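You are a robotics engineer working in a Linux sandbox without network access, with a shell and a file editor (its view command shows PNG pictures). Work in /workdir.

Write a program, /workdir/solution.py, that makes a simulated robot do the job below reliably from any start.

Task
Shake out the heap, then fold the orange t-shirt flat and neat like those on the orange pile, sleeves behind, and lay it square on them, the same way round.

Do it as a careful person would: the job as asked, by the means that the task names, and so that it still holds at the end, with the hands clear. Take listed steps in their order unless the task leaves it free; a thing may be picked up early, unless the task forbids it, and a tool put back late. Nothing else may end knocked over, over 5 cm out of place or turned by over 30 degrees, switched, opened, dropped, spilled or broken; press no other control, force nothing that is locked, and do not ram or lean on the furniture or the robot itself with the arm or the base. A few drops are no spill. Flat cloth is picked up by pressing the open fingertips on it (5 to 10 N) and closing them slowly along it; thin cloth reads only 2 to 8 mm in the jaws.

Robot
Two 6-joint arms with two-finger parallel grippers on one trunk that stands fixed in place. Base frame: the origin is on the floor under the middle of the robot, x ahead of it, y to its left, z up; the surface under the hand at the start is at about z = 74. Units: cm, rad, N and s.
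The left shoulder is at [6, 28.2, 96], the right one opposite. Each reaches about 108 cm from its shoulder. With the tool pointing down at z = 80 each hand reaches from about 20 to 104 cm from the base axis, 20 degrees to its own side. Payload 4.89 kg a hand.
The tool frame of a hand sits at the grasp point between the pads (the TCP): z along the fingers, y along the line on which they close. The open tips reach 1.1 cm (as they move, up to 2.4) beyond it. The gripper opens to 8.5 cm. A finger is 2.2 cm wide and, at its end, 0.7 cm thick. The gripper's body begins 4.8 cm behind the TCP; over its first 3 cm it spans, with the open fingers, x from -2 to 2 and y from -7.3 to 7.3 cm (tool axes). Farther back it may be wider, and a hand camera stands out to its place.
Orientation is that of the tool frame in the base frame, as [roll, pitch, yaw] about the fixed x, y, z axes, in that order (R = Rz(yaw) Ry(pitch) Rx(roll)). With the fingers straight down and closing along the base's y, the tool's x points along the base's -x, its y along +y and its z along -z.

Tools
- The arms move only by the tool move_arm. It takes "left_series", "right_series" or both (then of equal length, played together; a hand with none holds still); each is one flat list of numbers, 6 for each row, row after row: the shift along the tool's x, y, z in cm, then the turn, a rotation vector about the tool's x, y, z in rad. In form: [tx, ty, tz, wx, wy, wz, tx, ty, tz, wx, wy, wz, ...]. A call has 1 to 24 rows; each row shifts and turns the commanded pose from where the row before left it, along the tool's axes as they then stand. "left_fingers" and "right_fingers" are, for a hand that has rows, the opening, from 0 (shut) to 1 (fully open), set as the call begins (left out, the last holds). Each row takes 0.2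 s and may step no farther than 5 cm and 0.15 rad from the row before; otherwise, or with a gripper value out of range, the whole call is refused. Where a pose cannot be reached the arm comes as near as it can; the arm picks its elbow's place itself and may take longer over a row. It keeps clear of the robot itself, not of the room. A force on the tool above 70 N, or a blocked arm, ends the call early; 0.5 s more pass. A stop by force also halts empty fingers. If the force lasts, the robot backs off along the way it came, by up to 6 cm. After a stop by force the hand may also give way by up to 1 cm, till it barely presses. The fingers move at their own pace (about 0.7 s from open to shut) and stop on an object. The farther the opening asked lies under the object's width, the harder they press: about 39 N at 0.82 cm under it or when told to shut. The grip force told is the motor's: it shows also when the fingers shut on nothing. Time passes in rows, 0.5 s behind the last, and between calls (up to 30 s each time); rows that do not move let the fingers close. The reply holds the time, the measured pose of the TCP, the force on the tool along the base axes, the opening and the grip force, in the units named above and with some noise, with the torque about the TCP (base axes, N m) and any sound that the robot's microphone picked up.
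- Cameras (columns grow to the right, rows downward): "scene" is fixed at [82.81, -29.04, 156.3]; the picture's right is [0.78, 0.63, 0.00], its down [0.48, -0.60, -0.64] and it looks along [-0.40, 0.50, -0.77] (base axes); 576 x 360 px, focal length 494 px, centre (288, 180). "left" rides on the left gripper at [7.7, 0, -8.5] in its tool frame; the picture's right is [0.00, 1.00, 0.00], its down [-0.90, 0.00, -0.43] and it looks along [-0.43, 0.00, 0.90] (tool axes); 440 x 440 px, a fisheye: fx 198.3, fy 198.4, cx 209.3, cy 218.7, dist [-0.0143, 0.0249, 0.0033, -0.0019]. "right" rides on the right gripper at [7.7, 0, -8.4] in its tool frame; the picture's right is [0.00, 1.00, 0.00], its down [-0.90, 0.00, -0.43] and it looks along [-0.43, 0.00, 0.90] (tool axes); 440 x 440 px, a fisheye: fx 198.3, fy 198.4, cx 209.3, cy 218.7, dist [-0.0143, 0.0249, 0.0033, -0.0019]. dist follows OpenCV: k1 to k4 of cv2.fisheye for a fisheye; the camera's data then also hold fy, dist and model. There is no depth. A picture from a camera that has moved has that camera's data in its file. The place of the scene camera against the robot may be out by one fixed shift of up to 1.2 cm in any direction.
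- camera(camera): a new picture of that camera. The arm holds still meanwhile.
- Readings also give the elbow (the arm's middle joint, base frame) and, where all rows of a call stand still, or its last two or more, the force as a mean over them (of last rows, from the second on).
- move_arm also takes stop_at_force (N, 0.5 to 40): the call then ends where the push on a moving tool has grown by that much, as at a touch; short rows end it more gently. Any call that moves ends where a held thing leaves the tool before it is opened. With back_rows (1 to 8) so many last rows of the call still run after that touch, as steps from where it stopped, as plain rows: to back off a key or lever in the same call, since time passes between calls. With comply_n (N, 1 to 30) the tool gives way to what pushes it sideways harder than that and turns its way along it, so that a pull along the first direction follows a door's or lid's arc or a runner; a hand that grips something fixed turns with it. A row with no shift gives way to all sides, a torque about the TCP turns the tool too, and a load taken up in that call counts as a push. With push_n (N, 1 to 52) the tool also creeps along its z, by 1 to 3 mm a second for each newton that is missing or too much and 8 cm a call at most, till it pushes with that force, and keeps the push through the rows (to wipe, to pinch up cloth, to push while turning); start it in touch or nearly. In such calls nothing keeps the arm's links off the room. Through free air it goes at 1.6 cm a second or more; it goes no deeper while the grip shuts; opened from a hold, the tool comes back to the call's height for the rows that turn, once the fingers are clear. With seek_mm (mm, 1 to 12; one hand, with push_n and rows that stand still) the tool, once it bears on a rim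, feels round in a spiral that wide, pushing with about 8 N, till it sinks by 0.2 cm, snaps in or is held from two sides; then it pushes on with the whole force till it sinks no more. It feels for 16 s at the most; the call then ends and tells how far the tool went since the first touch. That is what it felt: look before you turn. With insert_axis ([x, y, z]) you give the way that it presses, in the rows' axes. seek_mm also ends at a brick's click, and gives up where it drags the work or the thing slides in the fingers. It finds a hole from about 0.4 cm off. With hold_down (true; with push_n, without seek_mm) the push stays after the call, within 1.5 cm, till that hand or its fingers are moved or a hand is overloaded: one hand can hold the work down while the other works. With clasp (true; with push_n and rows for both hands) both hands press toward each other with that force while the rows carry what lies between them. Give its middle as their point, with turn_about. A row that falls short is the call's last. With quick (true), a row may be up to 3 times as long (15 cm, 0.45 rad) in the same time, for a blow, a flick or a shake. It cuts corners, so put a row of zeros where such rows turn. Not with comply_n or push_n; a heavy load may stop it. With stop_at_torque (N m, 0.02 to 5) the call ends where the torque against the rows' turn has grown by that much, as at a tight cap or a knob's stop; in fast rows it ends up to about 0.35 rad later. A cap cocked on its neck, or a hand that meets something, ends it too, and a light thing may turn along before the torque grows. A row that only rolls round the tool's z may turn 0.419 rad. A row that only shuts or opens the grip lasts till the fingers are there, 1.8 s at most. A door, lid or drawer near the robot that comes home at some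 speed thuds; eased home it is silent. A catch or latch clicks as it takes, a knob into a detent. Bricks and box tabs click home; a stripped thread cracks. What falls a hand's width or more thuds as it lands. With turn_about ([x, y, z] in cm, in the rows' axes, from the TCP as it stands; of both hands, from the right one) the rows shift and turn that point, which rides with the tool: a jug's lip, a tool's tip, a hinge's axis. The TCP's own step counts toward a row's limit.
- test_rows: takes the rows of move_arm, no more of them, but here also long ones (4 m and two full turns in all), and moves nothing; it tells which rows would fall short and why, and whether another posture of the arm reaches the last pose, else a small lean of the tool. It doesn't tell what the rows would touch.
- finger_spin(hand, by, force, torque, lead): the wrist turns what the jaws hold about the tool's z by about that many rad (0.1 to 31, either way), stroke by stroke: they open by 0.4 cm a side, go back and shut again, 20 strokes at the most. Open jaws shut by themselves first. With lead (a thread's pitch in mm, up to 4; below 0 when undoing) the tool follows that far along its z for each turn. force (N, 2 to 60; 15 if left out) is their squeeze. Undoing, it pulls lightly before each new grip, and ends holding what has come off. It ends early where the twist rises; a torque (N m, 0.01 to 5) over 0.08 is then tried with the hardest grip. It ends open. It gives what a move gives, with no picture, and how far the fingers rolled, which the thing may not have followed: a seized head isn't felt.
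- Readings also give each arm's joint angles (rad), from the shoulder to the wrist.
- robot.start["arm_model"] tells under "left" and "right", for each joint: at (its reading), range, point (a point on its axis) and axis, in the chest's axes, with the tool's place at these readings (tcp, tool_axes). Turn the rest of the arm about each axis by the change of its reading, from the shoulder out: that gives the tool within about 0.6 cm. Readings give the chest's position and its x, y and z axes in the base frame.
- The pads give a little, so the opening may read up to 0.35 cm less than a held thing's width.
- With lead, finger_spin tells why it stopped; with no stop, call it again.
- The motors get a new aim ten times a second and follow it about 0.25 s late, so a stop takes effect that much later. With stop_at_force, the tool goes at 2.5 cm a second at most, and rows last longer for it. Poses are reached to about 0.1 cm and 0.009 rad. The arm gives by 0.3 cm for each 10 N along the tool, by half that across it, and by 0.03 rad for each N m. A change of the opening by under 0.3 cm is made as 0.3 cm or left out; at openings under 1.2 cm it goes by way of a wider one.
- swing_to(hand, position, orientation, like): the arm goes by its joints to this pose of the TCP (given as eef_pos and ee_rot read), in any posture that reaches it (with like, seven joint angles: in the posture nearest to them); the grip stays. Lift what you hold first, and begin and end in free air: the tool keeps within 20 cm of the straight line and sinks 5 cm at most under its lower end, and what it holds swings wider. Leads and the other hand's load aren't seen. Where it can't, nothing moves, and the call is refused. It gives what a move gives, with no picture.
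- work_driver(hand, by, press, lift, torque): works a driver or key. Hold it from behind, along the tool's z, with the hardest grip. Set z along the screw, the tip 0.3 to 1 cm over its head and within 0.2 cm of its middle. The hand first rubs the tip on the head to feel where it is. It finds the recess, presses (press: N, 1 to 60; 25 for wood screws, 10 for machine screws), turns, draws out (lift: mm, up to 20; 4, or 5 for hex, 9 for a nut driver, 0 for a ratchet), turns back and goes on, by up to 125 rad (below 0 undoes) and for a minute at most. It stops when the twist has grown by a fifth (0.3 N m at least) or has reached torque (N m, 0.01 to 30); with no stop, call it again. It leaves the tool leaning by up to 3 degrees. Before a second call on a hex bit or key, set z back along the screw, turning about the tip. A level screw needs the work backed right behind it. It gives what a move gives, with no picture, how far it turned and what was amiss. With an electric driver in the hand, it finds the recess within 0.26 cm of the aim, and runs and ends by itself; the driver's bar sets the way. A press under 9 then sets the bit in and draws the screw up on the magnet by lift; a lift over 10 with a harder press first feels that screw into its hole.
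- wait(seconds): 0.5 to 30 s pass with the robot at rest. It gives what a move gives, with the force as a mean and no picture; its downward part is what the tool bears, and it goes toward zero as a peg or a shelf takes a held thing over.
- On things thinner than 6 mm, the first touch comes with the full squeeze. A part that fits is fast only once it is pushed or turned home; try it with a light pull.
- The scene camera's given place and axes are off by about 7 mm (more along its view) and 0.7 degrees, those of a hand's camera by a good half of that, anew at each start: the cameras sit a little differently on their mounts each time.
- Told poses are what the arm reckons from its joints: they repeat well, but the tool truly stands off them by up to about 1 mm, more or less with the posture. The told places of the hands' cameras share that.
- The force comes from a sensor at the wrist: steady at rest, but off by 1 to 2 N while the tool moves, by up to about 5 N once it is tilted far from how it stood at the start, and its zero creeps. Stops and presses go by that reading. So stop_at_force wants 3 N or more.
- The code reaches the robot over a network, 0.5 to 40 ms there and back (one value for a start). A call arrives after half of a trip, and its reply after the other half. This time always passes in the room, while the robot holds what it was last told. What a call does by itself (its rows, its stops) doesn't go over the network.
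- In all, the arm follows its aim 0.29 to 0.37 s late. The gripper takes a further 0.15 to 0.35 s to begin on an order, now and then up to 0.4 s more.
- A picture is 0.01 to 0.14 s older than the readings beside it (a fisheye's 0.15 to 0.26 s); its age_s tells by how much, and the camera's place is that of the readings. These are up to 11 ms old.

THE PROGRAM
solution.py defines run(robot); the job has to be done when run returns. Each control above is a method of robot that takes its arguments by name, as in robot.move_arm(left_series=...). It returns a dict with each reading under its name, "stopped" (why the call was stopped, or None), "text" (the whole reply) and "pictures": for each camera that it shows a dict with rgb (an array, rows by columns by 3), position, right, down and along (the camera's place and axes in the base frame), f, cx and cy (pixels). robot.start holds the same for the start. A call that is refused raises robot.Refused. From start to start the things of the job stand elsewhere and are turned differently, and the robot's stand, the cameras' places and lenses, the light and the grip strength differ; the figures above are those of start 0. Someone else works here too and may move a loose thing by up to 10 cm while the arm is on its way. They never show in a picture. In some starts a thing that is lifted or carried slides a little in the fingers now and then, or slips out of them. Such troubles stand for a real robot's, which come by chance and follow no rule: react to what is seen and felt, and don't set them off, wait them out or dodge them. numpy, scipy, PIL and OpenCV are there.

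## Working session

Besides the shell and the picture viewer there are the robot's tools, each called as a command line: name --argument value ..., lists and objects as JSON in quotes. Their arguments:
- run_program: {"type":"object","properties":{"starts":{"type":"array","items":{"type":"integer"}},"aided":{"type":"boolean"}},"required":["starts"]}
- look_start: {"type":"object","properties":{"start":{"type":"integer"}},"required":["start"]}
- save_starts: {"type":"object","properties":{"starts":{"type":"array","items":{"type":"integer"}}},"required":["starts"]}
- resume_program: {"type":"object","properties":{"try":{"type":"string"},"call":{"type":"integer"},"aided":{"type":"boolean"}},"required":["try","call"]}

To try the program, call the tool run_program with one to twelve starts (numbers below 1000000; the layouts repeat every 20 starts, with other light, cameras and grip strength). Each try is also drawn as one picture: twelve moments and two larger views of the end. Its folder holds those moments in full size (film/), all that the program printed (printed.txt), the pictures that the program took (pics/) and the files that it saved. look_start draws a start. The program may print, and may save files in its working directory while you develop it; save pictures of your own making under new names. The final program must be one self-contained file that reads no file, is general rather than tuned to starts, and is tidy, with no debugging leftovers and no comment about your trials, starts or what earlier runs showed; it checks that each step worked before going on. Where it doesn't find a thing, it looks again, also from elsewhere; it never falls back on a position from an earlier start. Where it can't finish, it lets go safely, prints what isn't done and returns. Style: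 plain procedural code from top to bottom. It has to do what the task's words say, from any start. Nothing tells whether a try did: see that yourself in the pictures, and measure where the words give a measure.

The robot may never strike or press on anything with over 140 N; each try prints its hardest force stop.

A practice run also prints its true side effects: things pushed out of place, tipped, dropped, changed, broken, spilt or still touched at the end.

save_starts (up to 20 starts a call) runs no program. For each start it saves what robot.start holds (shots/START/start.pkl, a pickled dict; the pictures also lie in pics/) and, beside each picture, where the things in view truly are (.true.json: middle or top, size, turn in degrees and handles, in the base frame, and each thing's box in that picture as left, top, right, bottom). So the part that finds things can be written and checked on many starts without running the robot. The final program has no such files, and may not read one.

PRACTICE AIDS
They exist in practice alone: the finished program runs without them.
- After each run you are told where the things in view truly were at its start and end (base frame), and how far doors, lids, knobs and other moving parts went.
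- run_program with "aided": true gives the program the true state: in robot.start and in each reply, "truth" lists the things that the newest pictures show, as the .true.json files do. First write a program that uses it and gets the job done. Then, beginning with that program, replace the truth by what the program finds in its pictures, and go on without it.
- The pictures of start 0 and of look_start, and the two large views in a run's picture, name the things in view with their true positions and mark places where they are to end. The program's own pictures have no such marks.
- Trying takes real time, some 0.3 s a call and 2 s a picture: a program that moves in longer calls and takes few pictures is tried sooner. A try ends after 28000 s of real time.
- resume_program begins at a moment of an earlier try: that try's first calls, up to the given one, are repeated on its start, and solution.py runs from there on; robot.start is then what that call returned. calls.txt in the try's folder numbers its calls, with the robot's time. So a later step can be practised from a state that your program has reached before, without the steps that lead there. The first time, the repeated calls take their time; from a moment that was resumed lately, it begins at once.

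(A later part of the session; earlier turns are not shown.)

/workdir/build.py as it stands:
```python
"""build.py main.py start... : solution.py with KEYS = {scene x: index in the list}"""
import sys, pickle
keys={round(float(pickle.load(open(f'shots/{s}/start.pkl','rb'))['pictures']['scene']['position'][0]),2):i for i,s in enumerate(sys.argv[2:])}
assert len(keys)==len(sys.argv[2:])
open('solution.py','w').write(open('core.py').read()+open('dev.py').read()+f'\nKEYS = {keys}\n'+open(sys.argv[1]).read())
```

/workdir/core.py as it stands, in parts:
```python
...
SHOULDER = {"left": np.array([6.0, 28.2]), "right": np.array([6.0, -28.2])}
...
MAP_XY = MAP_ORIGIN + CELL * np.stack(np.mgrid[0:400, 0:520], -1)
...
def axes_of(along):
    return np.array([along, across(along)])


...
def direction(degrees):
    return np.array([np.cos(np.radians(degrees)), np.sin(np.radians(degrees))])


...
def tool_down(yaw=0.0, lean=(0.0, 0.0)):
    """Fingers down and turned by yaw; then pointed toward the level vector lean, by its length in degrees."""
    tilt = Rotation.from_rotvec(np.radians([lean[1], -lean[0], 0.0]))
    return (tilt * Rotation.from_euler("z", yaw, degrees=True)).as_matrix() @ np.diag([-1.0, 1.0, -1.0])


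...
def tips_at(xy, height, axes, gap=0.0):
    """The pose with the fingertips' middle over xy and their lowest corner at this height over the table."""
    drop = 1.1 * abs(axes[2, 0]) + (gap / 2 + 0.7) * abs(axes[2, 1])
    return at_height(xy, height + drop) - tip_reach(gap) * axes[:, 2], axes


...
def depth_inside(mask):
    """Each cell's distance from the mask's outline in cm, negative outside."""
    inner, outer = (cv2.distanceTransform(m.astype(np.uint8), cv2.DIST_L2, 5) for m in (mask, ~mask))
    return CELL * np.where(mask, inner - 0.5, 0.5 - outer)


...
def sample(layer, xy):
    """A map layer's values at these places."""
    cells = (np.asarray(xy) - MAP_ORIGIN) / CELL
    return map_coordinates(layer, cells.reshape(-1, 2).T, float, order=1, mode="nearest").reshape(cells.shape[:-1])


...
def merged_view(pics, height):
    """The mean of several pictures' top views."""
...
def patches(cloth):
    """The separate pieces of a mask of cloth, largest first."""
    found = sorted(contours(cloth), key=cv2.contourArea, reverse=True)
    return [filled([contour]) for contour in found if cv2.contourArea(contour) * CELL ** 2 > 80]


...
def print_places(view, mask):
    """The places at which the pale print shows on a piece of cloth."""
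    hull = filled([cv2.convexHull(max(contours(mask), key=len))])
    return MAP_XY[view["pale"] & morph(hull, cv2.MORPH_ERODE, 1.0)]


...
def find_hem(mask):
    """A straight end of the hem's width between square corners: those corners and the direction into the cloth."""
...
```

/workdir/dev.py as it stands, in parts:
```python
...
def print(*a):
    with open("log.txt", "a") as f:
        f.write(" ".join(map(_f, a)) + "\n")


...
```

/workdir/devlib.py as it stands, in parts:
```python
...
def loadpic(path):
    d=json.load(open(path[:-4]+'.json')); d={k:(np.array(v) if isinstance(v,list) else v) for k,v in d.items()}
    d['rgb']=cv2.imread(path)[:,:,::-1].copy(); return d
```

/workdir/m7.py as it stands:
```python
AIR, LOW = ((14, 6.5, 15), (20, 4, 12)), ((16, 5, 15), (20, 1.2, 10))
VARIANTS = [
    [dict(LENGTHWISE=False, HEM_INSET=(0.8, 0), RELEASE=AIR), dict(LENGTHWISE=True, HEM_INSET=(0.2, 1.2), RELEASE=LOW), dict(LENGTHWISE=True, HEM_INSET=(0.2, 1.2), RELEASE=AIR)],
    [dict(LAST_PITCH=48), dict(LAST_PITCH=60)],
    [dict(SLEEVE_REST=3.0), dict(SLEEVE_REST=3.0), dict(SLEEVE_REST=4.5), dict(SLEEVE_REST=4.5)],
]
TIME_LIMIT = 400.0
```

View /workdir/viz/q.png

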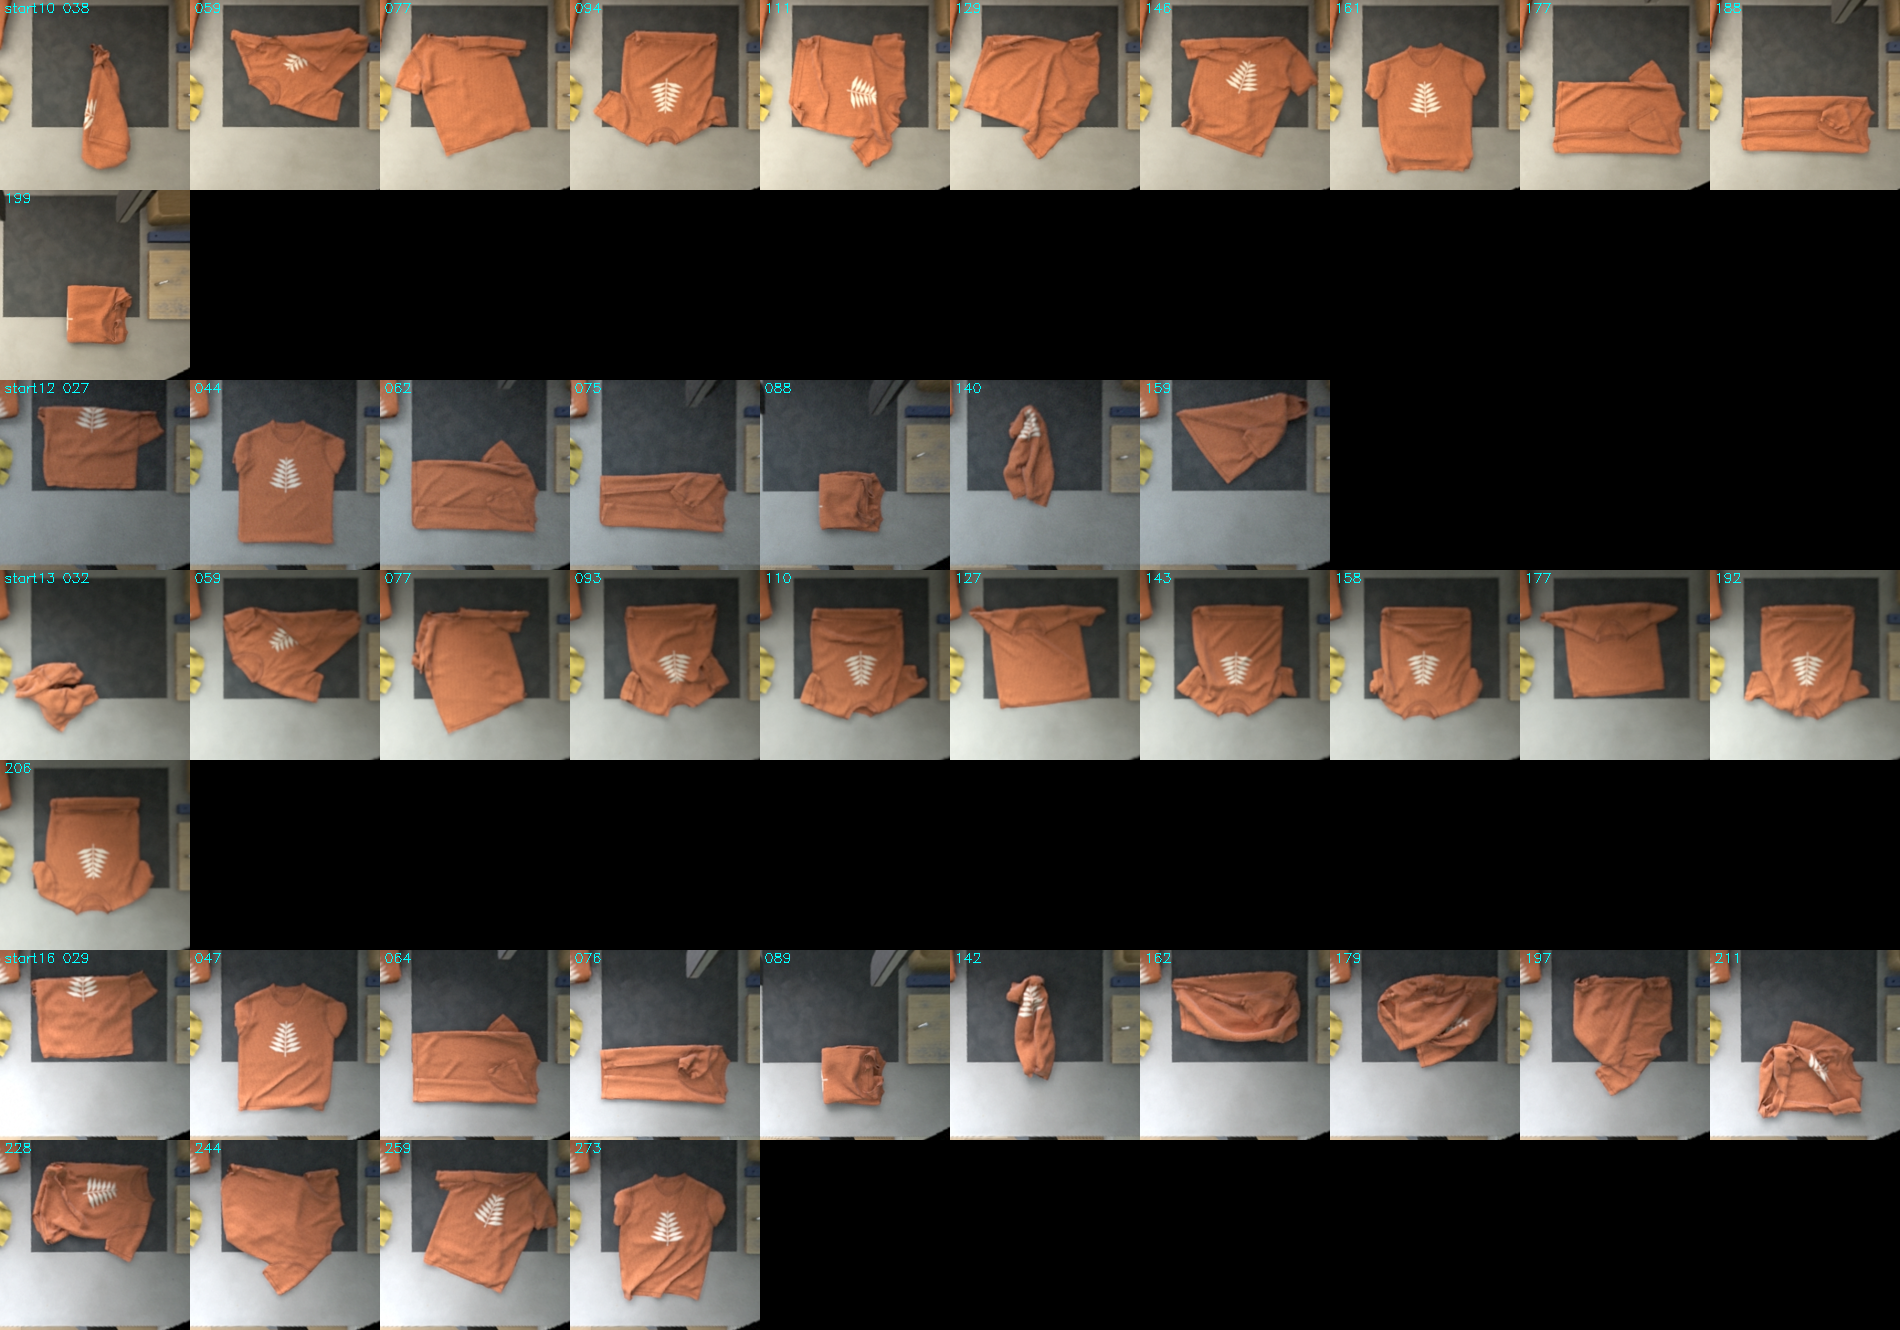

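```bash
cd /workdir && python3 - <<'E'
import cv2,numpy as np
ims=[]
for s in (0,1,5,10):
    im=cv2.imread(f'runs/024_start{s}/film.png'); print(im.shape)
    ims.append(im)
h=ims[0].shape[0]
cv2.imwrite('viz/z.png',np.vstack([im[int(h*0.6):] for im in ims[:2]]))
E
```

```text
(1000, 1280, 3)
(1000, 1280, 3)
(1000, 1280, 3)
(1000, 1280, 3)
```

View /workdir/viz/z.png

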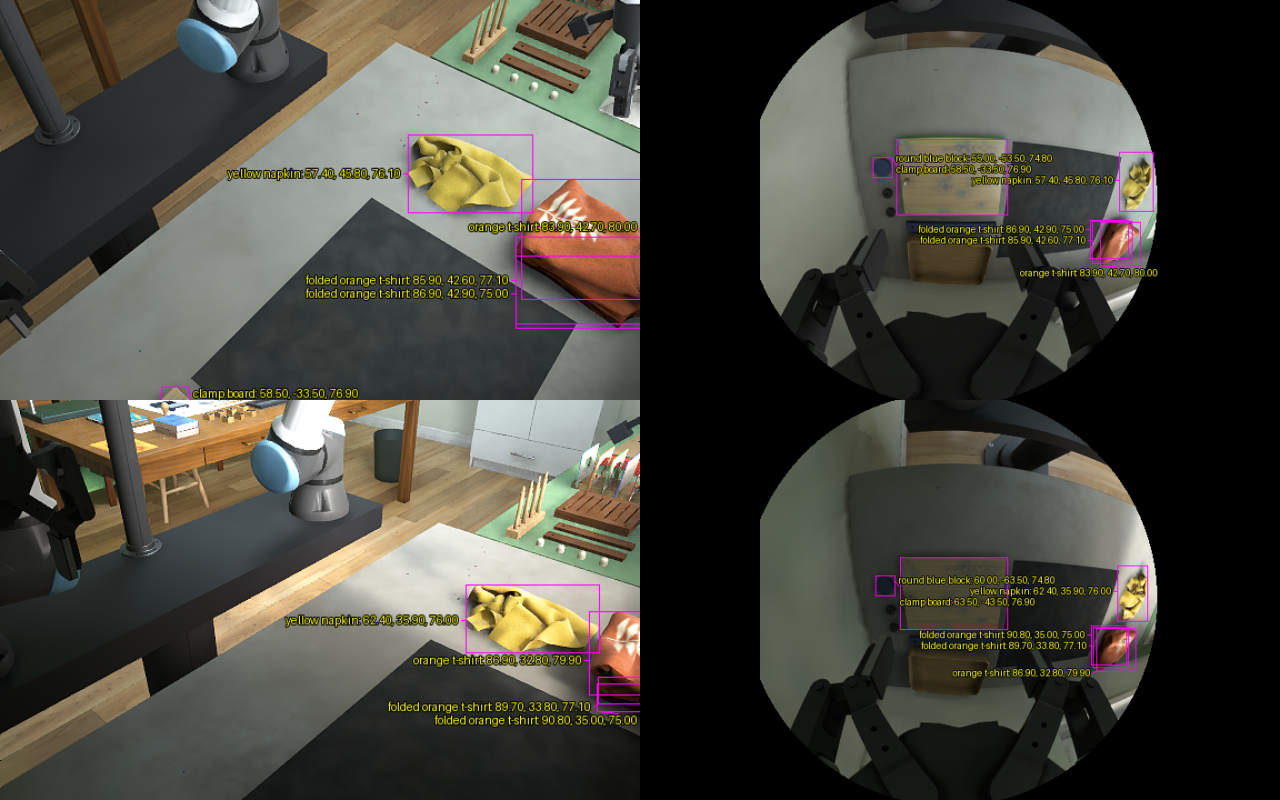

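```bash
cd /workdir && cat > t8.py <<'E'
import core as S, kin, numpy as np
for yaw in (0,90,150,-40):
  for h in (0.4,4,12):
    out=[]
    for ang in (0,20,40):
        best=0; q=None
        for r in np.arange(70,100,1.):
            xy=S.SHOULDER['right']+r*S.direction(ang); p,R=S.tips_at(xy,h,S.tool_down(yaw),4.2)
            q,e=kin.ik('right',p,R,q)
            if e<0.05: best=r
        out.append(best)
    print(yaw,h,out)
E
python3 t8.py
cat > t9.py <<'E'
import core as S, glob, numpy as np, pickle, sys
from devlib import loadpic
from multiprocessing import Pool
def job(d):
    L=sorted(glob.glob(d+'/pics/*_left.png')); out=[]
    for f in L[2:]:
        n=int(f.split('/')[-1][:3]); r=d+'/pics/%03d_right.png'%(n+1); p=loadpic(f)
        if not glob.glob(r) or p['along'][2]>-0.85 or p['position'][2]<122: continue
        v=S.merged_view([p,loadpic(r)],0.8); m=[m for m in S.patches(v['cloth']) if S.MAP_XY[m].mean(0)[1]<30]
        if m: out.append((d[5:],n,{'pale':v['pale']},m[0]))
    return out
if __name__=='__main__':
    R=sum(Pool(6).map(job,sorted(sum([glob.glob(a) for a in sys.argv[1:]],[]))),[])
    pickle.dump(R,open('looks.pkl','wb')); print(len(R))
E
python3 t9.py 'runs/024_*' 'runs/022_*'
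python3 - <<'E'
import core as S, pickle, numpy as np
for d,n,v,m in pickle.load(open('looks.pkl','rb')):
    h=S.find_hem(m)
    if not h or d.startswith('022'): continue
    p,q,i=h; loc=(S.print_places(v,m)-(p+q)/2)@S.axes_of(i).T; loc=loc[(loc[:,0]>8)]
    depth=S.depth_inside(m); shape=np.array([[0, v] for v in np.linspace(-14, 14, 11)]+ [[u, side * 15.7] for u in np.linspace(1.5, 16, 6) for side in (-1, 1)])
    mis=abs(S.sample(depth,(p+q)/2+shape@S.axes_of(i))).mean()
    t=''
    if len(loc)>40:
        lo=np.percentile(loc[:,0],3); b=loc[loc[:,0]<lo+3.5,1]; a,c=np.percentile(b,[3,97]); t='lo %.1f w %.1f mid %.1f'%(lo,c-a,(a+c)/2)
    print(d[9:],n,'%.2f'%mis,len(loc)//16,t,end=' | ')
E
```

```text
0 0.4 [np.float64(91.0), np.float64(86.0), np.float64(83.0)]
0 4 [np.float64(91.0), np.float64(86.0), np.float64(82.0)]
0 12 [np.float64(90.0), np.float64(85.0), np.float64(81.0)]
90 0.4 [np.float64(91.0), np.float64(86.0), np.float64(83.0)]
90 4 [np.float64(91.0), np.float64(86.0), np.float64(82.0)]
90 12 [np.float64(90.0), np.float64(85.0), np.float64(81.0)]
150 0.4 [np.float64(91.0), np.float64(86.0), np.float64(83.0)]
150 4 [np.float64(91.0), np.float64(86.0), np.float64(82.0)]
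150 12 [np.float64(90.0), np.float64(85.0), np.float64(81.0)]
-40 0.4 [np.float64(91.0), np.float64(86.0), np.float64(83.0)]
-40 4 [np.float64(91.0), np.float64(86.0), np.float64(82.0)]
-40 12 [np.float64(90.0), np.float64(85.0), np.float64(81.0)]
128
0 29 0.38 53 lo 20.4 w 8.8 mid 0.5 | 0 47 0.29 75 lo 14.8 w 0.4 mid 15.9 | 1 30 0.59 51 lo 19.3 w 9.5 mid 1.1 | 1 46 0.36 82 lo 19.7 w 9.8 mid 1.0 | 10 59 0.96 30 lo 16.3 w 5.1 mid 1.3 | 10 77 0.21 15 lo 8.4 w 2.0 mid 16.3 | 10 94 1.17 79 lo 14.9 w 8.6 mid 3.2 | 10 146 0.86 77 lo 18.4 w 9.5 mid 0.5 | 10 161 0.57 80 lo 19.1 w 9.1 mid 0.5 | 12 27 0.45 53 lo 20.1 w 8.8 mid 0.3 | 12 44 0.38 80 lo 12.7 w 1.0 mid 16.2 | 12 159 1.28 0  | 13 77 1.00 0  | 13 93 0.67 77 lo 16.4 w 8.8 mid 1.1 | 13 110 0.29 80 lo 16.0 w 9.0 mid 1.7 | 13 127 0.44 16 lo 21.1 w 1.3 mid 18.9 | 13 143 0.79 75 lo 16.4 w 8.7 mid -0.9 | 13 158 0.51 77 lo 15.8 w 9.0 mid -0.4 | 13 177 0.46 15 lo 18.5 w 1.5 mid 20.6 | 13 192 0.77 80 lo 16.4 w 9.0 mid -0.3 | 13 206 0.65 78 lo 16.6 w 9.0 mid -0.7 | 16 29 0.70 57 lo 19.9 w 9.0 mid 0.7 | 16 47 0.91 80 lo 19.9 w 9.0 mid -1.4 | 16 179 1.14 5 lo 16.8 w 1.7 mid -8.4 | 16 197 1.10 6 lo 27.5 w 2.7 mid -9.2 | 16 211 1.05 43 lo 11.9 w 5.7 mid -3.7 | 16 259 0.28 76 lo 20.0 w 20.5 mid -6.6 | 2 29 0.54 53 lo 19.8 w 9.1 mid 0.3 | 2 46 0.59 72 lo 20.1 w 9.0 mid -0.8 | 2 162 1.18 0  | 2 199 0.72 113 lo 12.2 w 2.8 mid -17.9 | 3 30 0.91 28 lo 16.3 w 22.5 mid 10.5 | 3 48 0.77 70 lo 17.4 w 8.6 mid -0.9 | 3 64 0.94 72 lo 15.8 w 8.8 mid -0.8 | 3 82 0.50 0  | 3 100 0.54 74 lo 18.8 w 8.6 mid -0.2 | 3 164 0.42 63 lo 10.5 w 1.8 mid -16.8 | 3 180 0.46 82 lo 11.2 w 1.2 mid 15.6 | 4 29 0.78 19 lo 20.8 w 5.8 mid -0.1 | 4 45 0.70 81 lo 16.8 w 9.0 mid -0.2 | 4 62 0.67 82 lo 16.5 w 9.0 mid -0.1 | 4 79 1.10 0  | 4 96 1.19 81 lo 13.7 w 9.5 mid -4.4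 | 4 138 0.43 63 lo 19.9 w 24.2 mid 7.5 | 5 31 1.05 55 lo 12.1 w 5.9 mid 3.5 | 5 70 0.55 28 lo 18.9 w 8.4 mid -0.9 | 5 86 0.33 1  | 5 102 0.63 88 lo 10.7 w 21.7 mid 5.5 | 5 119 0.26 69 lo 19.8 w 8.5 mid 0.3 | 5 135 0.40 68 lo 19.8 w 8.4 mid -0.4 | 7 77 1.11 71 lo 17.3 w 9.1 mid -0.3 | 7 99 0.53 89 lo 13.2 w 17.5 mid 7.5 | 7 128 1.09 0  | 7 147 0.71 70 lo 15.5 w 8.3 mid 8.1 | 7 163 0.66 5 lo 29.1 w 0.9 mid -11.1 | 7 247 1.19 65 lo 11.2 w 5.9 mid 3.7 | 7 283 0.32 23 lo 18.3 w 7.8 mid -1.4 | 9 29 0.52 47 lo 19.4 w 8.8 mid 1.2 | 9 67 1.03 28 lo 11.6 w 1.5 mid 15.9 | 9 86 0.70 74 lo 12.8 w 1.1 mid 14.0 | 9 120 0.69 74 lo 14.0 w 2.0 mid -16.7 | 9 135 0.47 74 lo 17.3 w 18.0 mid 7.8 | 
```

```bash
cd /workdir && for s in 7 1 2 12; do echo == $s; grep -B9 "SETBACK" runs/022_start$s/log.txt | grep "half\|shut\|lifted\|SETBACK" | cut -c1-130 | sed 's/F\[[^]]*\]//g' | tr '\n' ';'; echo; done; for s in 4 7 9 10 13; do echo == $s; grep -B3 -A1 "held thing" runs/024_start$s/log.txt | grep "pinch t\|hang_up t\|note t" | cut -c1-150; done; grep -h "^stretch" runs/024_*/log.txt | awk '{printf "%s ",$3}'
```

```text
== 7
  shut t=12.9 l [54.2, 9.5, 76.99]  gap 0.52 r [66.93, -6.67, 77.01]  gap 0.80;  lifted t=16.3 l [49.98, 18.03, 126.26]  gap 0.48 r [49.87, -2.17, 126.25]  gap 0.72;  half 10.3 pull 0.2;  half 12.0 pull 0.2;  half 13.7 pull 0.4;  half 15.4 pull 0.1;  half 17.1 pull -0.1;  half 18.8 pull 0.8;SETBACK a move ended early (stopped in row 1 (right hand): the held thing left the tool; the commanded pose is now the measured on;  shut t=38.5 l [54.15, 34.81, 76.82]  gap 0.60 r [47.32, 0.74, 76.57]  gap 0.48;  lifted t=41.7 l [50.29, 25.48, 126.38]  gap 0.56 r [49.96, -9.46, 126.43]  gap 0.44;  half 17.8 pull -0.2;  half 19.5 pull -0.1;  half 21.2 pull 0.2;SETBACK a move ended early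 (stopped in row 1 (left hand): the held thing left the tool; the commanded pose is now the measured one;
== 1
  shut t=47.3 l [55.82, 15.36, 76.91]  gap 0.53 r [55.2, -13.62, 76.87]  gap 0.53;  lifted t=50.5 l [62.89, 13.34, 126.39]  gap 0.48 r [62.66, -17.23, 126.4]  gap 0.36;  half 14.9 pull 0.9;SETBACK a move ended early (stopped in row 1 (left hand): the held thing left the tool; the commanded pose is now the measured one;
== 2
  half 10.2 pull 0.0;  half 11.9 pull 0.2;  half 13.6 pull 0.2;  half 15.3 pull -0.4;  half 17.0 pull 0.2;  half 18.7 pull 0.5;  half 20.4 pull 1.5;  half 22.1 pull 5.5;SETBACK a move ended early (stopped in row 3 (left hand): the held thing left the tool; the commanded pose is now the measured one;
== 12
  shut t=15.2 l [52.22, 13.1, 77.1]  gap 0.73 r [68.2, -0.06, 76.85]  gap 0.25;  lifted t=18.4 l [52.15, 22.93, 126.36]  gap 0.59 r [52.06, 2.82, 126.36]  gap 0.25;  half 10.4 pull 0.2;  half 12.1 pull 0.2;  half 13.8 pull 0.0;  half 15.5 pull 0.6;  half 17.2 pull 0.5;  half 18.9 pull 1.6;SETBACK a move ended early (stopped in row 1 (left hand): the held thing left the tool; the commanded pose is now the measured one;
== 4
  pinch t=204.2 call 116 l [52.12, 19.03, 76.82] F[-1.2, -4.7, 7.4] gap 0.52 r [51.99, -6.21, 76.79] F[0.2, 4.9, 6.6] gap 0.40
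  hang_up t=207.5 call 117 l [62.64, 17.74, 126.17] F[-2.0, -2.9, -0.2] gap 0.48 r [62.76, -9.75, 126.2] F[-0.3, 2.6, 0.6] gap 0.36
  note t=208.7 call 118 l [62.57, 18.82, 126.29] F[-1.6, -0.3, -0.5] gap 0.00 r [62.83, -10.81, 126.2] F[0.4, -1.0, 0.4] gap 0.36
== 7
  pinch t=13.7 call 9 l [54.06, 9.51, 76.93] F[0.1, -2.0, 5.3] gap 0.52 r [66.91, -6.55, 77.01] F[-1.6, 0.6, 7.0] gap 0.80
  hang_up t=16.8 call 10 l [50.23, 17.76, 126.33] F[-0.2, -2.2, -1.4] gap 0.52 r [49.73, -1.99, 126.22] F[-1.1, 0.5, -1.3] gap 0.72
  note t=24.3 call 18 l [50.27, 31.43, 126.38] F[0.8, -1.7, -1.2] gap 0.52 r [49.7, -15.55, 126.28] F[-1.1, 0.4, -0.6] gap 0.00
== 9
  pinch t=43.7 call 27 l [57.15, 23.42, 76.85] F[-0.9, -3.8, 5.8] gap 0.35 r [56.13, -1.08, 76.64] F[0.8, 5.3, 6.3] gap 0.51
  hang_up t=46.9 call 28 l [64.9, 21.41, 126.12] F[0.8, -2.2, -1.7] gap 0.32 r [64.7, -5.74, 126.2] F[-0.1, 3.9, -1.4] gap 0.45
  note t=48.0 call 29 l [64.87, 22.49, 126.12] F[1.3, 1.7, -2.2] gap 0.32 r [64.78, -6.67, 126.22] F[0.3, 0.7, -1.3] gap 0.32
== 10
  pinch t=12.5 call 9 l [49.91, 9.62, 77.0] F[-0.8, -0.2, 5.7] gap 0.55 r [62.75, -7.08, 76.8] F[1.4, -1.9, 4.7] gap 0.36
  hang_up t=15.6 call 10 l [49.91, 17.97, 126.45] F[-0.6, -0.4, -0.2] gap 0.55 r [49.9, -2.15, 126.24] F[0.0, 0.0, -2.3] gap 0.36
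  note t=22.8 call 18 l [50.0, 31.63, 126.5] F[-0.3, 0.3, -0.5] gap 0.55 r [49.93, -15.76, 126.3] F[-0.2, 0.1, -2.1] gap 0.00
== 13
  pinch t=13.7 call 9 l [49.51, 9.76, 76.94] F[-1.1, -0.6, 5.4] gap 0.48 r [62.27, -6.98, 76.9] F[-1.0, 0.0, 7.1] gap 0.58
  hang_up t=16.7 call 10 l [49.96, 18.98, 126.44] F[-0.1, -1.1, -0.1] gap 0.48 r [49.8, -1.37, 126.34] F[1.3, -0.9, -0.6] gap 0.51
  note t=23.5 call 18 l [49.94, 32.63, 126.53] F[-0.2, -0.6, -0.2] gap 0.48 r [49.81, -15.05, 126.39] F[0.8, -0.1, 0.1] gap 0.19
  pinch t=317.0 call 177 l [54.76, 29.24, 76.84] F[-0.8, 0.0, 6.1] gap 0.64 r [50.22, -9.5, 76.74] F[3.3, -0.7, 6.0] gap 0.58
  hang_up t=320.0 call 178 l [49.85, 28.57, 126.4] F[0.1, -1.0, 0.5] gap 0.61 r [50.36, -10.48, 126.35] F[0.5, -0.5, -0.3] gap 0.58
  note t=322.6 call 181 l [49.74, 33.66, 126.5] F[-0.1, -1.2, 0.2] gap 0.61 r [50.35, -15.64, 126.34] F[0.4, -0.7, 0.2] gap 0.00
19.93 14.90 19.76 20.05 13.12 20.24 22.44 17.03 13.16 14.13 15.78 16.52 12.00 19.36 18.98 14.65 19.12 17.81 24.80 16.50 12.42 13.22 23.72 13.23 13.35 24.97 13.32 13.95 20.36 13.29 19.81 20.56 22.13 14.75 14.65 16.85 18.27 17.09 12.42 20.01 13.15 19.58 14.22 17.47 19.29 21.51 15.82 15.73 20.60 15.43 18.51 23.80 16.93 14.74 18.39 20.84 13.49 13.31 19.39 12.37 23.23 23.10 15.54 22.76 13.40 12.94 22.17 13.23 19.45 23.17 16.19 13.24 19.28 16.20 15.66 11.07 10.62 11.64 18.35 21.46 19.26 23.83 19.03 19.95 13.12 11.39 16.09 11.59 19.05 
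```

```bash
cd /workdir && wc -l core.py dev.py m7.py build.py && sed -n 1,420p core.py
```

```text
  888 core.py
   91 dev.py
    7 m7.py
    5 build.py
  991 total
"""Shake out a heaped orange t-shirt, fold it and lay it on the pile of folded ones.

The shirt is shaken and drawn over the table until it lies flat and face up. It is hung from
one fold line and laid face down, the other side and then the hem are turned over, and the
packet is drawn onto the pile. The hand cameras check each step; after a setback the shirt is
shaken out anew.
"""
from contextlib import suppress
from itertools import combinations

import cv2
import numpy as np
from scipy.ndimage import map_coordinates
from scipy.optimize import least_squares
from scipy.spatial.transform import Rotation

HANDS = ("left", "right")
SIDE = {"left": 1, "right": -1}
SHOULDER = {"left": np.array([6.0, 28.2]), "right": np.array([6.0, -28.2])}
TABLE = 74.0
FULL_GAP, CLOTH_GAP, ONE_LAYER_GAP, EMPTY_GAP = 8.5, 2.0, 0.265, 0.08
TIME_LIMIT, MOST_SETBACKS = 1300.0, 20

# The top-down map of the table: its first cell, its cell size and its cells' places.
MAP_ORIGIN = np.array([12.0, -55.0])
CELL = 0.25
MAP_XY = MAP_ORIGIN + CELL * np.stack(np.mgrid[0:400, 0:520], -1)

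# The spread-out shirt, measured from the middle of its hem: toward the neck, and sideways.
HALF_WIDTH = 15.7
NECK = np.array([[41.3, 0.0]] + [[u, side * v] for side in (-1, 1)
                                 for u, v in ((41.4, 2.0), (41.9, 3.7), (42.5, 5.0), (41.5, 6.3), (40.6, 7.5))])
HEM_FOLD, SHOULDER_FOLD = 8.8, 9.8
PACKET_LENGTH = 23.0

state = {}


class Setback(Exception):
    """A step did not work out."""


def require(condition, trouble):
    if not condition:
        raise Setback(trouble)


# ---------------------------------------------------------------- geometry

def unit(v):
    return np.asarray(v, float) / (np.linalg.norm(v) + 1e-9)


def distance(a, b):
    return np.linalg.norm(np.subtract(a, b), axis=-1)


def across(v):
    """The level direction a quarter turn to the left of v."""
    return np.array([-v[1], v[0]])


def axes_of(along):
    return np.array([along, across(along)])


def heading(v):
    return np.degrees(np.arctan2(v[1], v[0]))


def direction(degrees):
    return np.array([np.cos(np.radians(degrees)), np.sin(np.radians(degrees))])


def at_height(xy, height):
    return np.array([xy[0], xy[1], TABLE + height])


def tool_down(yaw=0.0, lean=(0.0, 0.0)):
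    """Fingers down and turned by yaw; then pointed toward the level vector lean, by its length in degrees."""
    tilt = Rotation.from_rotvec(np.radians([lean[1], -lean[0], 0.0]))
    return (tilt * Rotation.from_euler("z", yaw, degrees=True)).as_matrix() @ np.diag([-1.0, 1.0, -1.0])


def tip_reach(gap):
    """How far the fingertips stand beyond the TCP at this opening."""
    return np.sqrt(5.715 ** 2 - (gap / 2 - 0.55) ** 2) - 3.29


def tips_at(xy, height, axes, gap=0.0):
    """The pose with the fingertips' middle over xy and their lowest corner at this height over the table."""
    drop = 1.1 * abs(axes[2, 0]) + (gap / 2 + 0.7) * abs(axes[2, 1])
    return at_height(xy, height + drop) - tip_reach(gap) * axes[:, 2], axes


def reach_lean(hand, xy, height):
    """The forward lean of the fingers that lets the arm reach a far or high place."""
    strain = max(1.2 * (xy[0] - 74), 2.5 * (distance(xy, SHOULDER[hand]) - 77))
    return np.array([np.clip(strain + 0.45 * height, 0, 28), 0.0])


# ---------------------------------------------------------------- motion

def reading(hand, name):
    return np.array(state["reply"][f"{hand}_{name}"], float)


def measured_pose(hand):
    return reading(hand, "eef_pos"), Rotation.from_euler("xyz", reading(hand, "ee_rot")).as_matrix()


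def play(tracks, gaps=None, **options):
    """Send each hand through its list of poses, one pose a row."""
    robot, aim = state["robot"], state["aim"]
    for first in range(0, len(next(iter(tracks.values()))), 24):
        call, ends = dict(options), {}
        for hand, track in tracks.items():
            poses = [aim[hand], *track[first:first + 24]]
            call[f"{hand}_series"] = [
                float(v) for (place, axes), (next_place, next_axes) in zip(poses, poses[1:])
                for v in (*(axes.T @ (next_place - place)), *Rotation.from_matrix(axes.T @ next_axes).as_rotvec())]
            if gaps and hand in gaps:
                call[f"{hand}_fingers"] = float(gaps[hand] / FULL_GAP)
            ends[hand] = poses[-1]
        try:
            state["reply"] = robot.move_arm(**call)
        except robot.Refused as refusal:
            raise Setback(f"a move was refused ({refusal})")
        stopped = state["reply"]["stopped"]
        short = "out of reach" in state["reply"]["text"] and any(
            distance(reading(hand, "eef_pos"), ends[hand][0]) > 0.6 for hand in tracks)
        aim.update({hand: measured_pose(hand) for hand in tracks} if stopped or short or "push_n" in options else ends)
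        if stopped and "stop_at_force" in options:
            return
        require(not stopped and not short, f"a move ended early ({stopped or 'out of reach'})")


def pose_numbers(hand, pose):
    """A pose as place, yaw and lean, with the yaw in the range that this hand's wrist covers."""
    place, axes = pose
    lean = unit(axes[:2, 2]) * np.degrees(np.arccos(np.clip(-axes[2, 2], -1, 1)))
    yaw = heading(-(tool_down() @ tool_down(0, lean).T @ axes)[:2, 0])
    return np.array([*place, (yaw + 35 * SIDE[hand] + 180) % 360 - 180 - 35 * SIDE[hand], *lean])


def move(ways, gaps=None, step=4.5, **options):
    """Move the hands together in straight lines through their poses, step cm a row at most."""
    turn = min(24, 2.2 * step) if step > 5 else 8
    if step > 5:
        options["quick"] = True
    stops = {hand: [pose_numbers(hand, pose) for pose in [state["aim"][hand], *way]] for hand, way in ways.items()}
    legs = np.diff(list(stops.values()), axis=1)
    swing = np.linalg.norm(legs[..., 4:], axis=-1)
    sizes = np.maximum(np.linalg.norm(legs[..., :3], axis=-1) / step,
                       np.hypot(abs(legs[..., 3]) + 0.6 * swing, swing) / turn)
    counts = np.maximum(np.ceil(sizes.max(0)), 1).astype(int)
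    play({hand: [(row[:3], tool_down(row[3], row[4:])) for start, end, count in zip(stop, stop[1:], counts)
                 for row in np.linspace(start, end, count + 1)[1:]] for hand, stop in stops.items()}, gaps, **options)


def travel(poses, gaps=None):
    """Take both hands through free air to their poses, keeping them apart on the way."""
    ways = {hand: [] for hand in HANDS}
    for pair in (state["aim"], poses):
        apart = (pair["left"][0] - pair["right"][0])[:2]
        lacking = 26 - np.linalg.norm(apart)
        if lacking > 2:
            for hand in HANDS:
                ways[hand].append((pair[hand][0] + (*(SIDE[hand] * lacking / 2 * unit(apart)), 3), pair[hand][1]))
    move({hand: ways[hand] + [poses[hand]] for hand in HANDS}, gaps, step=9)


def shifted(hand, shift):
    place, axes = state["aim"][hand]
    return place + shift, axes


def parked(hand):
    """A pose high on the hand's own side, out of the other one's way."""
    return at_height((50, state["work"][1] + 42 * SIDE[hand]), 40), tool_down()


def other(hand):
    return HANDS[hand == "left"]


def set_fingers(hands, gap, **options):
    play({hand: [state["aim"][hand]] for hand in hands}, {hand: gap for hand in hands}, **options)


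def holding(hand):
    return EMPTY_GAP < reading(hand, "finger_gap") < CLOTH_GAP


def check_hold(hands):
    for hand in hands:
        require(holding(hand), f"the {hand} hand holds no cloth")


def pinch(grips, gap, least=EMPTY_GAP):
    """Press the open fingertips on the cloth and close them along it.

    Each hand's grip is a place, the tool's axes and a step into the cloth; a hand that reads
    less than least tries once more, that much farther in.
    """
    travel({hand: tips_at(xy, 12, axes, gap) for hand, (xy, axes, _) in grips.items()}, {hand: gap for hand in grips})
    for second_try in (False, True):
        move({hand: [tips_at(xy, height, axes, gap) for height in (1.8, 0.4)] for hand, (xy, axes, _) in grips.items()})
        set_fingers(grips, 0, push_n=6)
        grips = {hand: (xy + deeper, axes, deeper) for hand, (xy, axes, deeper) in grips.items()
                 if reading(hand, "finger_gap") < least}
        if second_try or not grips:
            break
        gap += 1
        set_fingers(grips, gap)
        move({hand: [shifted(hand, (0, 0, 3))] for hand in grips})
    check_hold(HANDS)


# ---------------------------------------------------------------- vision

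def picture(camera):
    return state["robot"].camera(camera=camera)["pictures"][camera]


def project(pic, points):
    """The pixels of points in a hand camera's picture, and whether each is in view ahead of the fingers."""
    rays = points - np.asarray(pic["position"])
    x, y, z = (rays @ np.asarray(pic[name]) for name in ("right", "down", "along"))
    radius = np.hypot(x, y) + 1e-9
    angle = np.arctan2(radius, z)
    scale = angle * np.polyval([*pic["dist"][::-1], 1.0], angle ** 2) / radius
    pixels = np.stack([pic["cx"] + pic["f"] * scale * x, pic["cy"] + pic["fy"] * scale * y], -1)
    inside = np.all((pixels > 3) & (pixels < np.array(pic["rgb"].shape[1::-1]) - 4), -1)
    return pixels.astype(np.float32), inside & (angle < 1.03) & (y < 0.1 * z)


def level_points(xy, height):
    return np.dstack([xy, np.full(xy.shape[:2], TABLE + height)])


def disc(radius):
    size = 2 * int(round(radius / CELL)) + 1
    return cv2.getStructuringElement(cv2.MORPH_ELLIPSE, (size, size))


def morph(mask, operation, radius):
    return cv2.morphologyEx(mask.astype(np.uint8), operation, disc(radius)) > 0


def depth_inside(mask):
    """Each cell's distance from the mask's outline in cm, negative outside."""
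    inner, outer = (cv2.distanceTransform(m.astype(np.uint8), cv2.DIST_L2, 5) for m in (mask, ~mask))
    return CELL * np.where(mask, inner - 0.5, 0.5 - outer)


def contours(mask):
    return cv2.findContours(mask.astype(np.uint8), cv2.RETR_EXTERNAL, cv2.CHAIN_APPROX_NONE)[0]


def filled(shapes):
    return cv2.drawContours(np.zeros(MAP_XY.shape[:2], np.uint8), shapes, -1, 1, cv2.FILLED) > 0


def outline(mask):
    return MAP_ORIGIN + CELL * max(contours(mask), key=len)[:, 0, ::-1]


def sample(layer, xy):
    """A map layer's values at these places."""
    cells = (np.asarray(xy) - MAP_ORIGIN) / CELL
    return map_coordinates(layer, cells.reshape(-1, 2).T, float, order=1, mode="nearest").reshape(cells.shape[:-1])


def top_view(pic, height):
    """What a picture shows on the level at this height over the table, as map layers."""
    pixels, seen = project(pic, level_points(MAP_XY, height))
    rgb = cv2.remap(cv2.GaussianBlur(pic["rgb"], (0, 0), 0.6).astype(np.float32), pixels, None, cv2.INTER_LINEAR) + 2
    red, yellow = np.log(rgb[..., 0] / rgb[..., 1]), np.log(rgb[..., 1] / rgb[..., 2])
    grey = seen & (abs(red) < 0.15) & (abs(yellow) < 0.2) & (rgb[..., 1] > 50) & (rgb.max(-1) < 245)
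    if grey.any():
        red, yellow = red - np.median(red[grey]), yellow - np.median(yellow[grey])
    orange = seen & (red > np.where(rgb[..., 0] > 240, 0.2, 0.33)) & (red > 0.75 * yellow) & (yellow > 0.12)
    orange = morph(orange, cv2.MORPH_OPEN, 0.25)
    cloth = filled(contours(morph(orange, cv2.MORPH_CLOSE, 1.0)))
    pale = seen & ~orange
    if orange.any():
        pale &= rgb[..., 1] > 1.35 * np.median(rgb[..., 1][orange])
    coloured = morph(seen & (red + yellow > 0.19) & (rgb[..., 0] > 25), cv2.MORPH_OPEN, 0.75)
    return {"seen": seen, "depth": depth_inside(cloth), "pale": pale, "coloured": coloured}


def merged_view(pics, height):
    """The mean of several pictures' top views."""
    views = [top_view(pic, height) for pic in pics]
    seen = np.any([view["seen"] for view in views], 0)
    return {"seen": seen,
            "cloth": sum(np.clip(view["depth"], -3, 3) * view["seen"] for view in views) > 0,
            "pale": np.any([view["pale"] for view in views], 0),
            "coloured": seen & np.all([view["coloured"] | ~view["seen"] for view in views], 0)}


def patches(cloth):
    """The separate pieces of a mask of cloth, largest first."""
    found = sorted(contours(cloth), key=cv2.contourArea, reverse=True)
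    return [filled([contour]) for contour in found if cv2.contourArea(contour) * CELL ** 2 > 80]


def bounding_box(mask):
    """The middle, the two axes and the two sizes of the smallest rectangle round a mask."""
    middle, size, turn = cv2.minAreaRect(outline(mask).astype(np.float32))
    return np.array(middle), axes_of(direction(turn)), np.array(size) + CELL


def squareness(mask):
    return cv2.contourArea(cv2.convexHull(outline(mask).astype(np.float32))) / bounding_box(mask)[2].prod()


def corners(mask):
    """The places where the outline juts out, each with the share of its surroundings that is cloth."""
    edge = outline(mask)
    kernel = disc(4.5).astype(np.float32)
    share = sample(cv2.filter2D(mask.astype(np.float32), -1, kernel / kernel.sum()), edge)
    found = []
    for i in np.argsort(share):
        sharpest = share[i] <= share[distance(edge, edge[i]) < 3.5].min()
        if share[i] < 0.44 and sharpest and all(distance(edge[i], p) > 3.5 for p, _ in found):
            found.append((edge[i], share[i]))
    return found


def grip_point(mask, corner, radius=2.8):
    """A place just inside a corner of the cloth."""
    return MAP_XY[mask & (distance(MAP_XY, corner) < radius)].mean(0)


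def print_places(view, mask):
    """The places at which the pale print shows on a piece of cloth."""
    hull = filled([cv2.convexHull(max(contours(mask), key=len))])
    return MAP_XY[view["pale"] & morph(hull, cv2.MORPH_ERODE, 1.0)]


def fit_outline(mask, shape, guesses):
    """The numbers for which the places shape(numbers) lie best on the outline, and their mean misfit."""
    depth = depth_inside(mask)
    fits = [least_squares(lambda p: sample(depth, shape(p)), guess, loss="soft_l1", f_scale=0.3) for guess in guesses]
    best = min(fits, key=lambda fit: fit.cost)
    return best.x, abs(best.fun).mean()


def fit_neck(mask, hem, axes, offset):
    """How far the neck lies from its place on a flat shirt, along and across; and the misfit."""
    return fit_outline(mask, lambda p: hem + (NECK + p) @ axes, [[0.1, offset + v] for v in (-2.3, 0.1, 2.3)])


def top_height(pics, place):
    """The height over the table at which two pictures agree best round a place."""
    spots = place + np.stack(np.mgrid[-8:8:0.25, -6:6:0.25], -1)

    def likeness(height):
        shots = [cv2.remap(pic["rgb"][..., 1].astype(np.float32), project(pic, level_points(spots, height))[0],
                           None, cv2.INTER_LINEAR).ravel() for pic in pics]
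        return np.corrcoef(*shots)[0, 1]

    return max(np.arange(1.0, 14.0, 0.2), key=likeness)


# ---------------------------------------------------------------- looking round

def look_down(middle, height, spread=13.0):
    """Hold both hands over a place, fingers open, and take their pictures."""
    travel({hand: (at_height(np.add(middle, (8.5, SIDE[hand] * spread)), height), tool_down()) for hand in HANDS},
           {hand: FULL_GAP for hand in HANDS})
    move({hand: [state["aim"][hand]] for hand in HANDS})
    return [picture(hand) for hand in HANDS]


def surveys():
    """Sets of pictures of the whole table, from one place after another."""
    for middle, height, spread in (((56, 3), 44, 18), ((62, 8), 40, 26), ((50, 0), 50, 14)):
        pics = look_down(middle, height, spread)
        move({"left": [(state["aim"]["left"][0], tool_down(0, (16, 0)))]}, step=10)
        yield pics + [picture("left")]


def find_work_place(room):
    """The middle of the roomiest bare stretch of table that both arms reach well."""
    middles = np.array([[x, y] for x in np.arange(54.0, 61.0) for y in np.arange(-12.0, 18.0)])
    spine = np.array([[x, 0] for x in np.arange(-4.0, 19.0, 2)])
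    clearance = sample(room, middles[:, None] + spine).min(1)
    return middles[np.argmax(clearance - 0.02 * abs(middles[:, 1]) - 0.05 * abs(middles[:, 0] - 56))]


def look_at_table():
    """Find the heap, the pile and a place to work. Returns the view and the heap's mask."""
    for pics in surveys():
        view = merged_view(pics, 2.0)
        found = sorted(patches(view["cloth"])[:2], key=squareness)
        if len(found) == 2 and squareness(found[1]) > 0.86:
            heap, pile = found
            taken = (view["coloured"] & ~morph(heap, cv2.MORPH_DILATE, 3.0)) | ~view["seen"]
            state["room"] = -depth_inside(taken)
            state["work"] = find_work_place(state["room"])
            state["pile"], state["by_pile"] = MAP_XY[pile].mean(0), morph(pile, cv2.MORPH_DILATE, 2.0)
            return shirt_in(pics)
    raise Setback("the heap and the pile were not both found")


def shirt_in(pics, level=0.8):
    """The pictures' view, and the mask of the largest piece of cloth beside the pile."""
    view = merged_view(pics, level)
    found = patches(view["cloth"] & ~state["by_pile"])
    require(found, "the shirt is not in view")
    return view, found[0]


def look_at_shirt(middle, height, level=0.8):
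    return shirt_in(look_down(middle, height), level)
```

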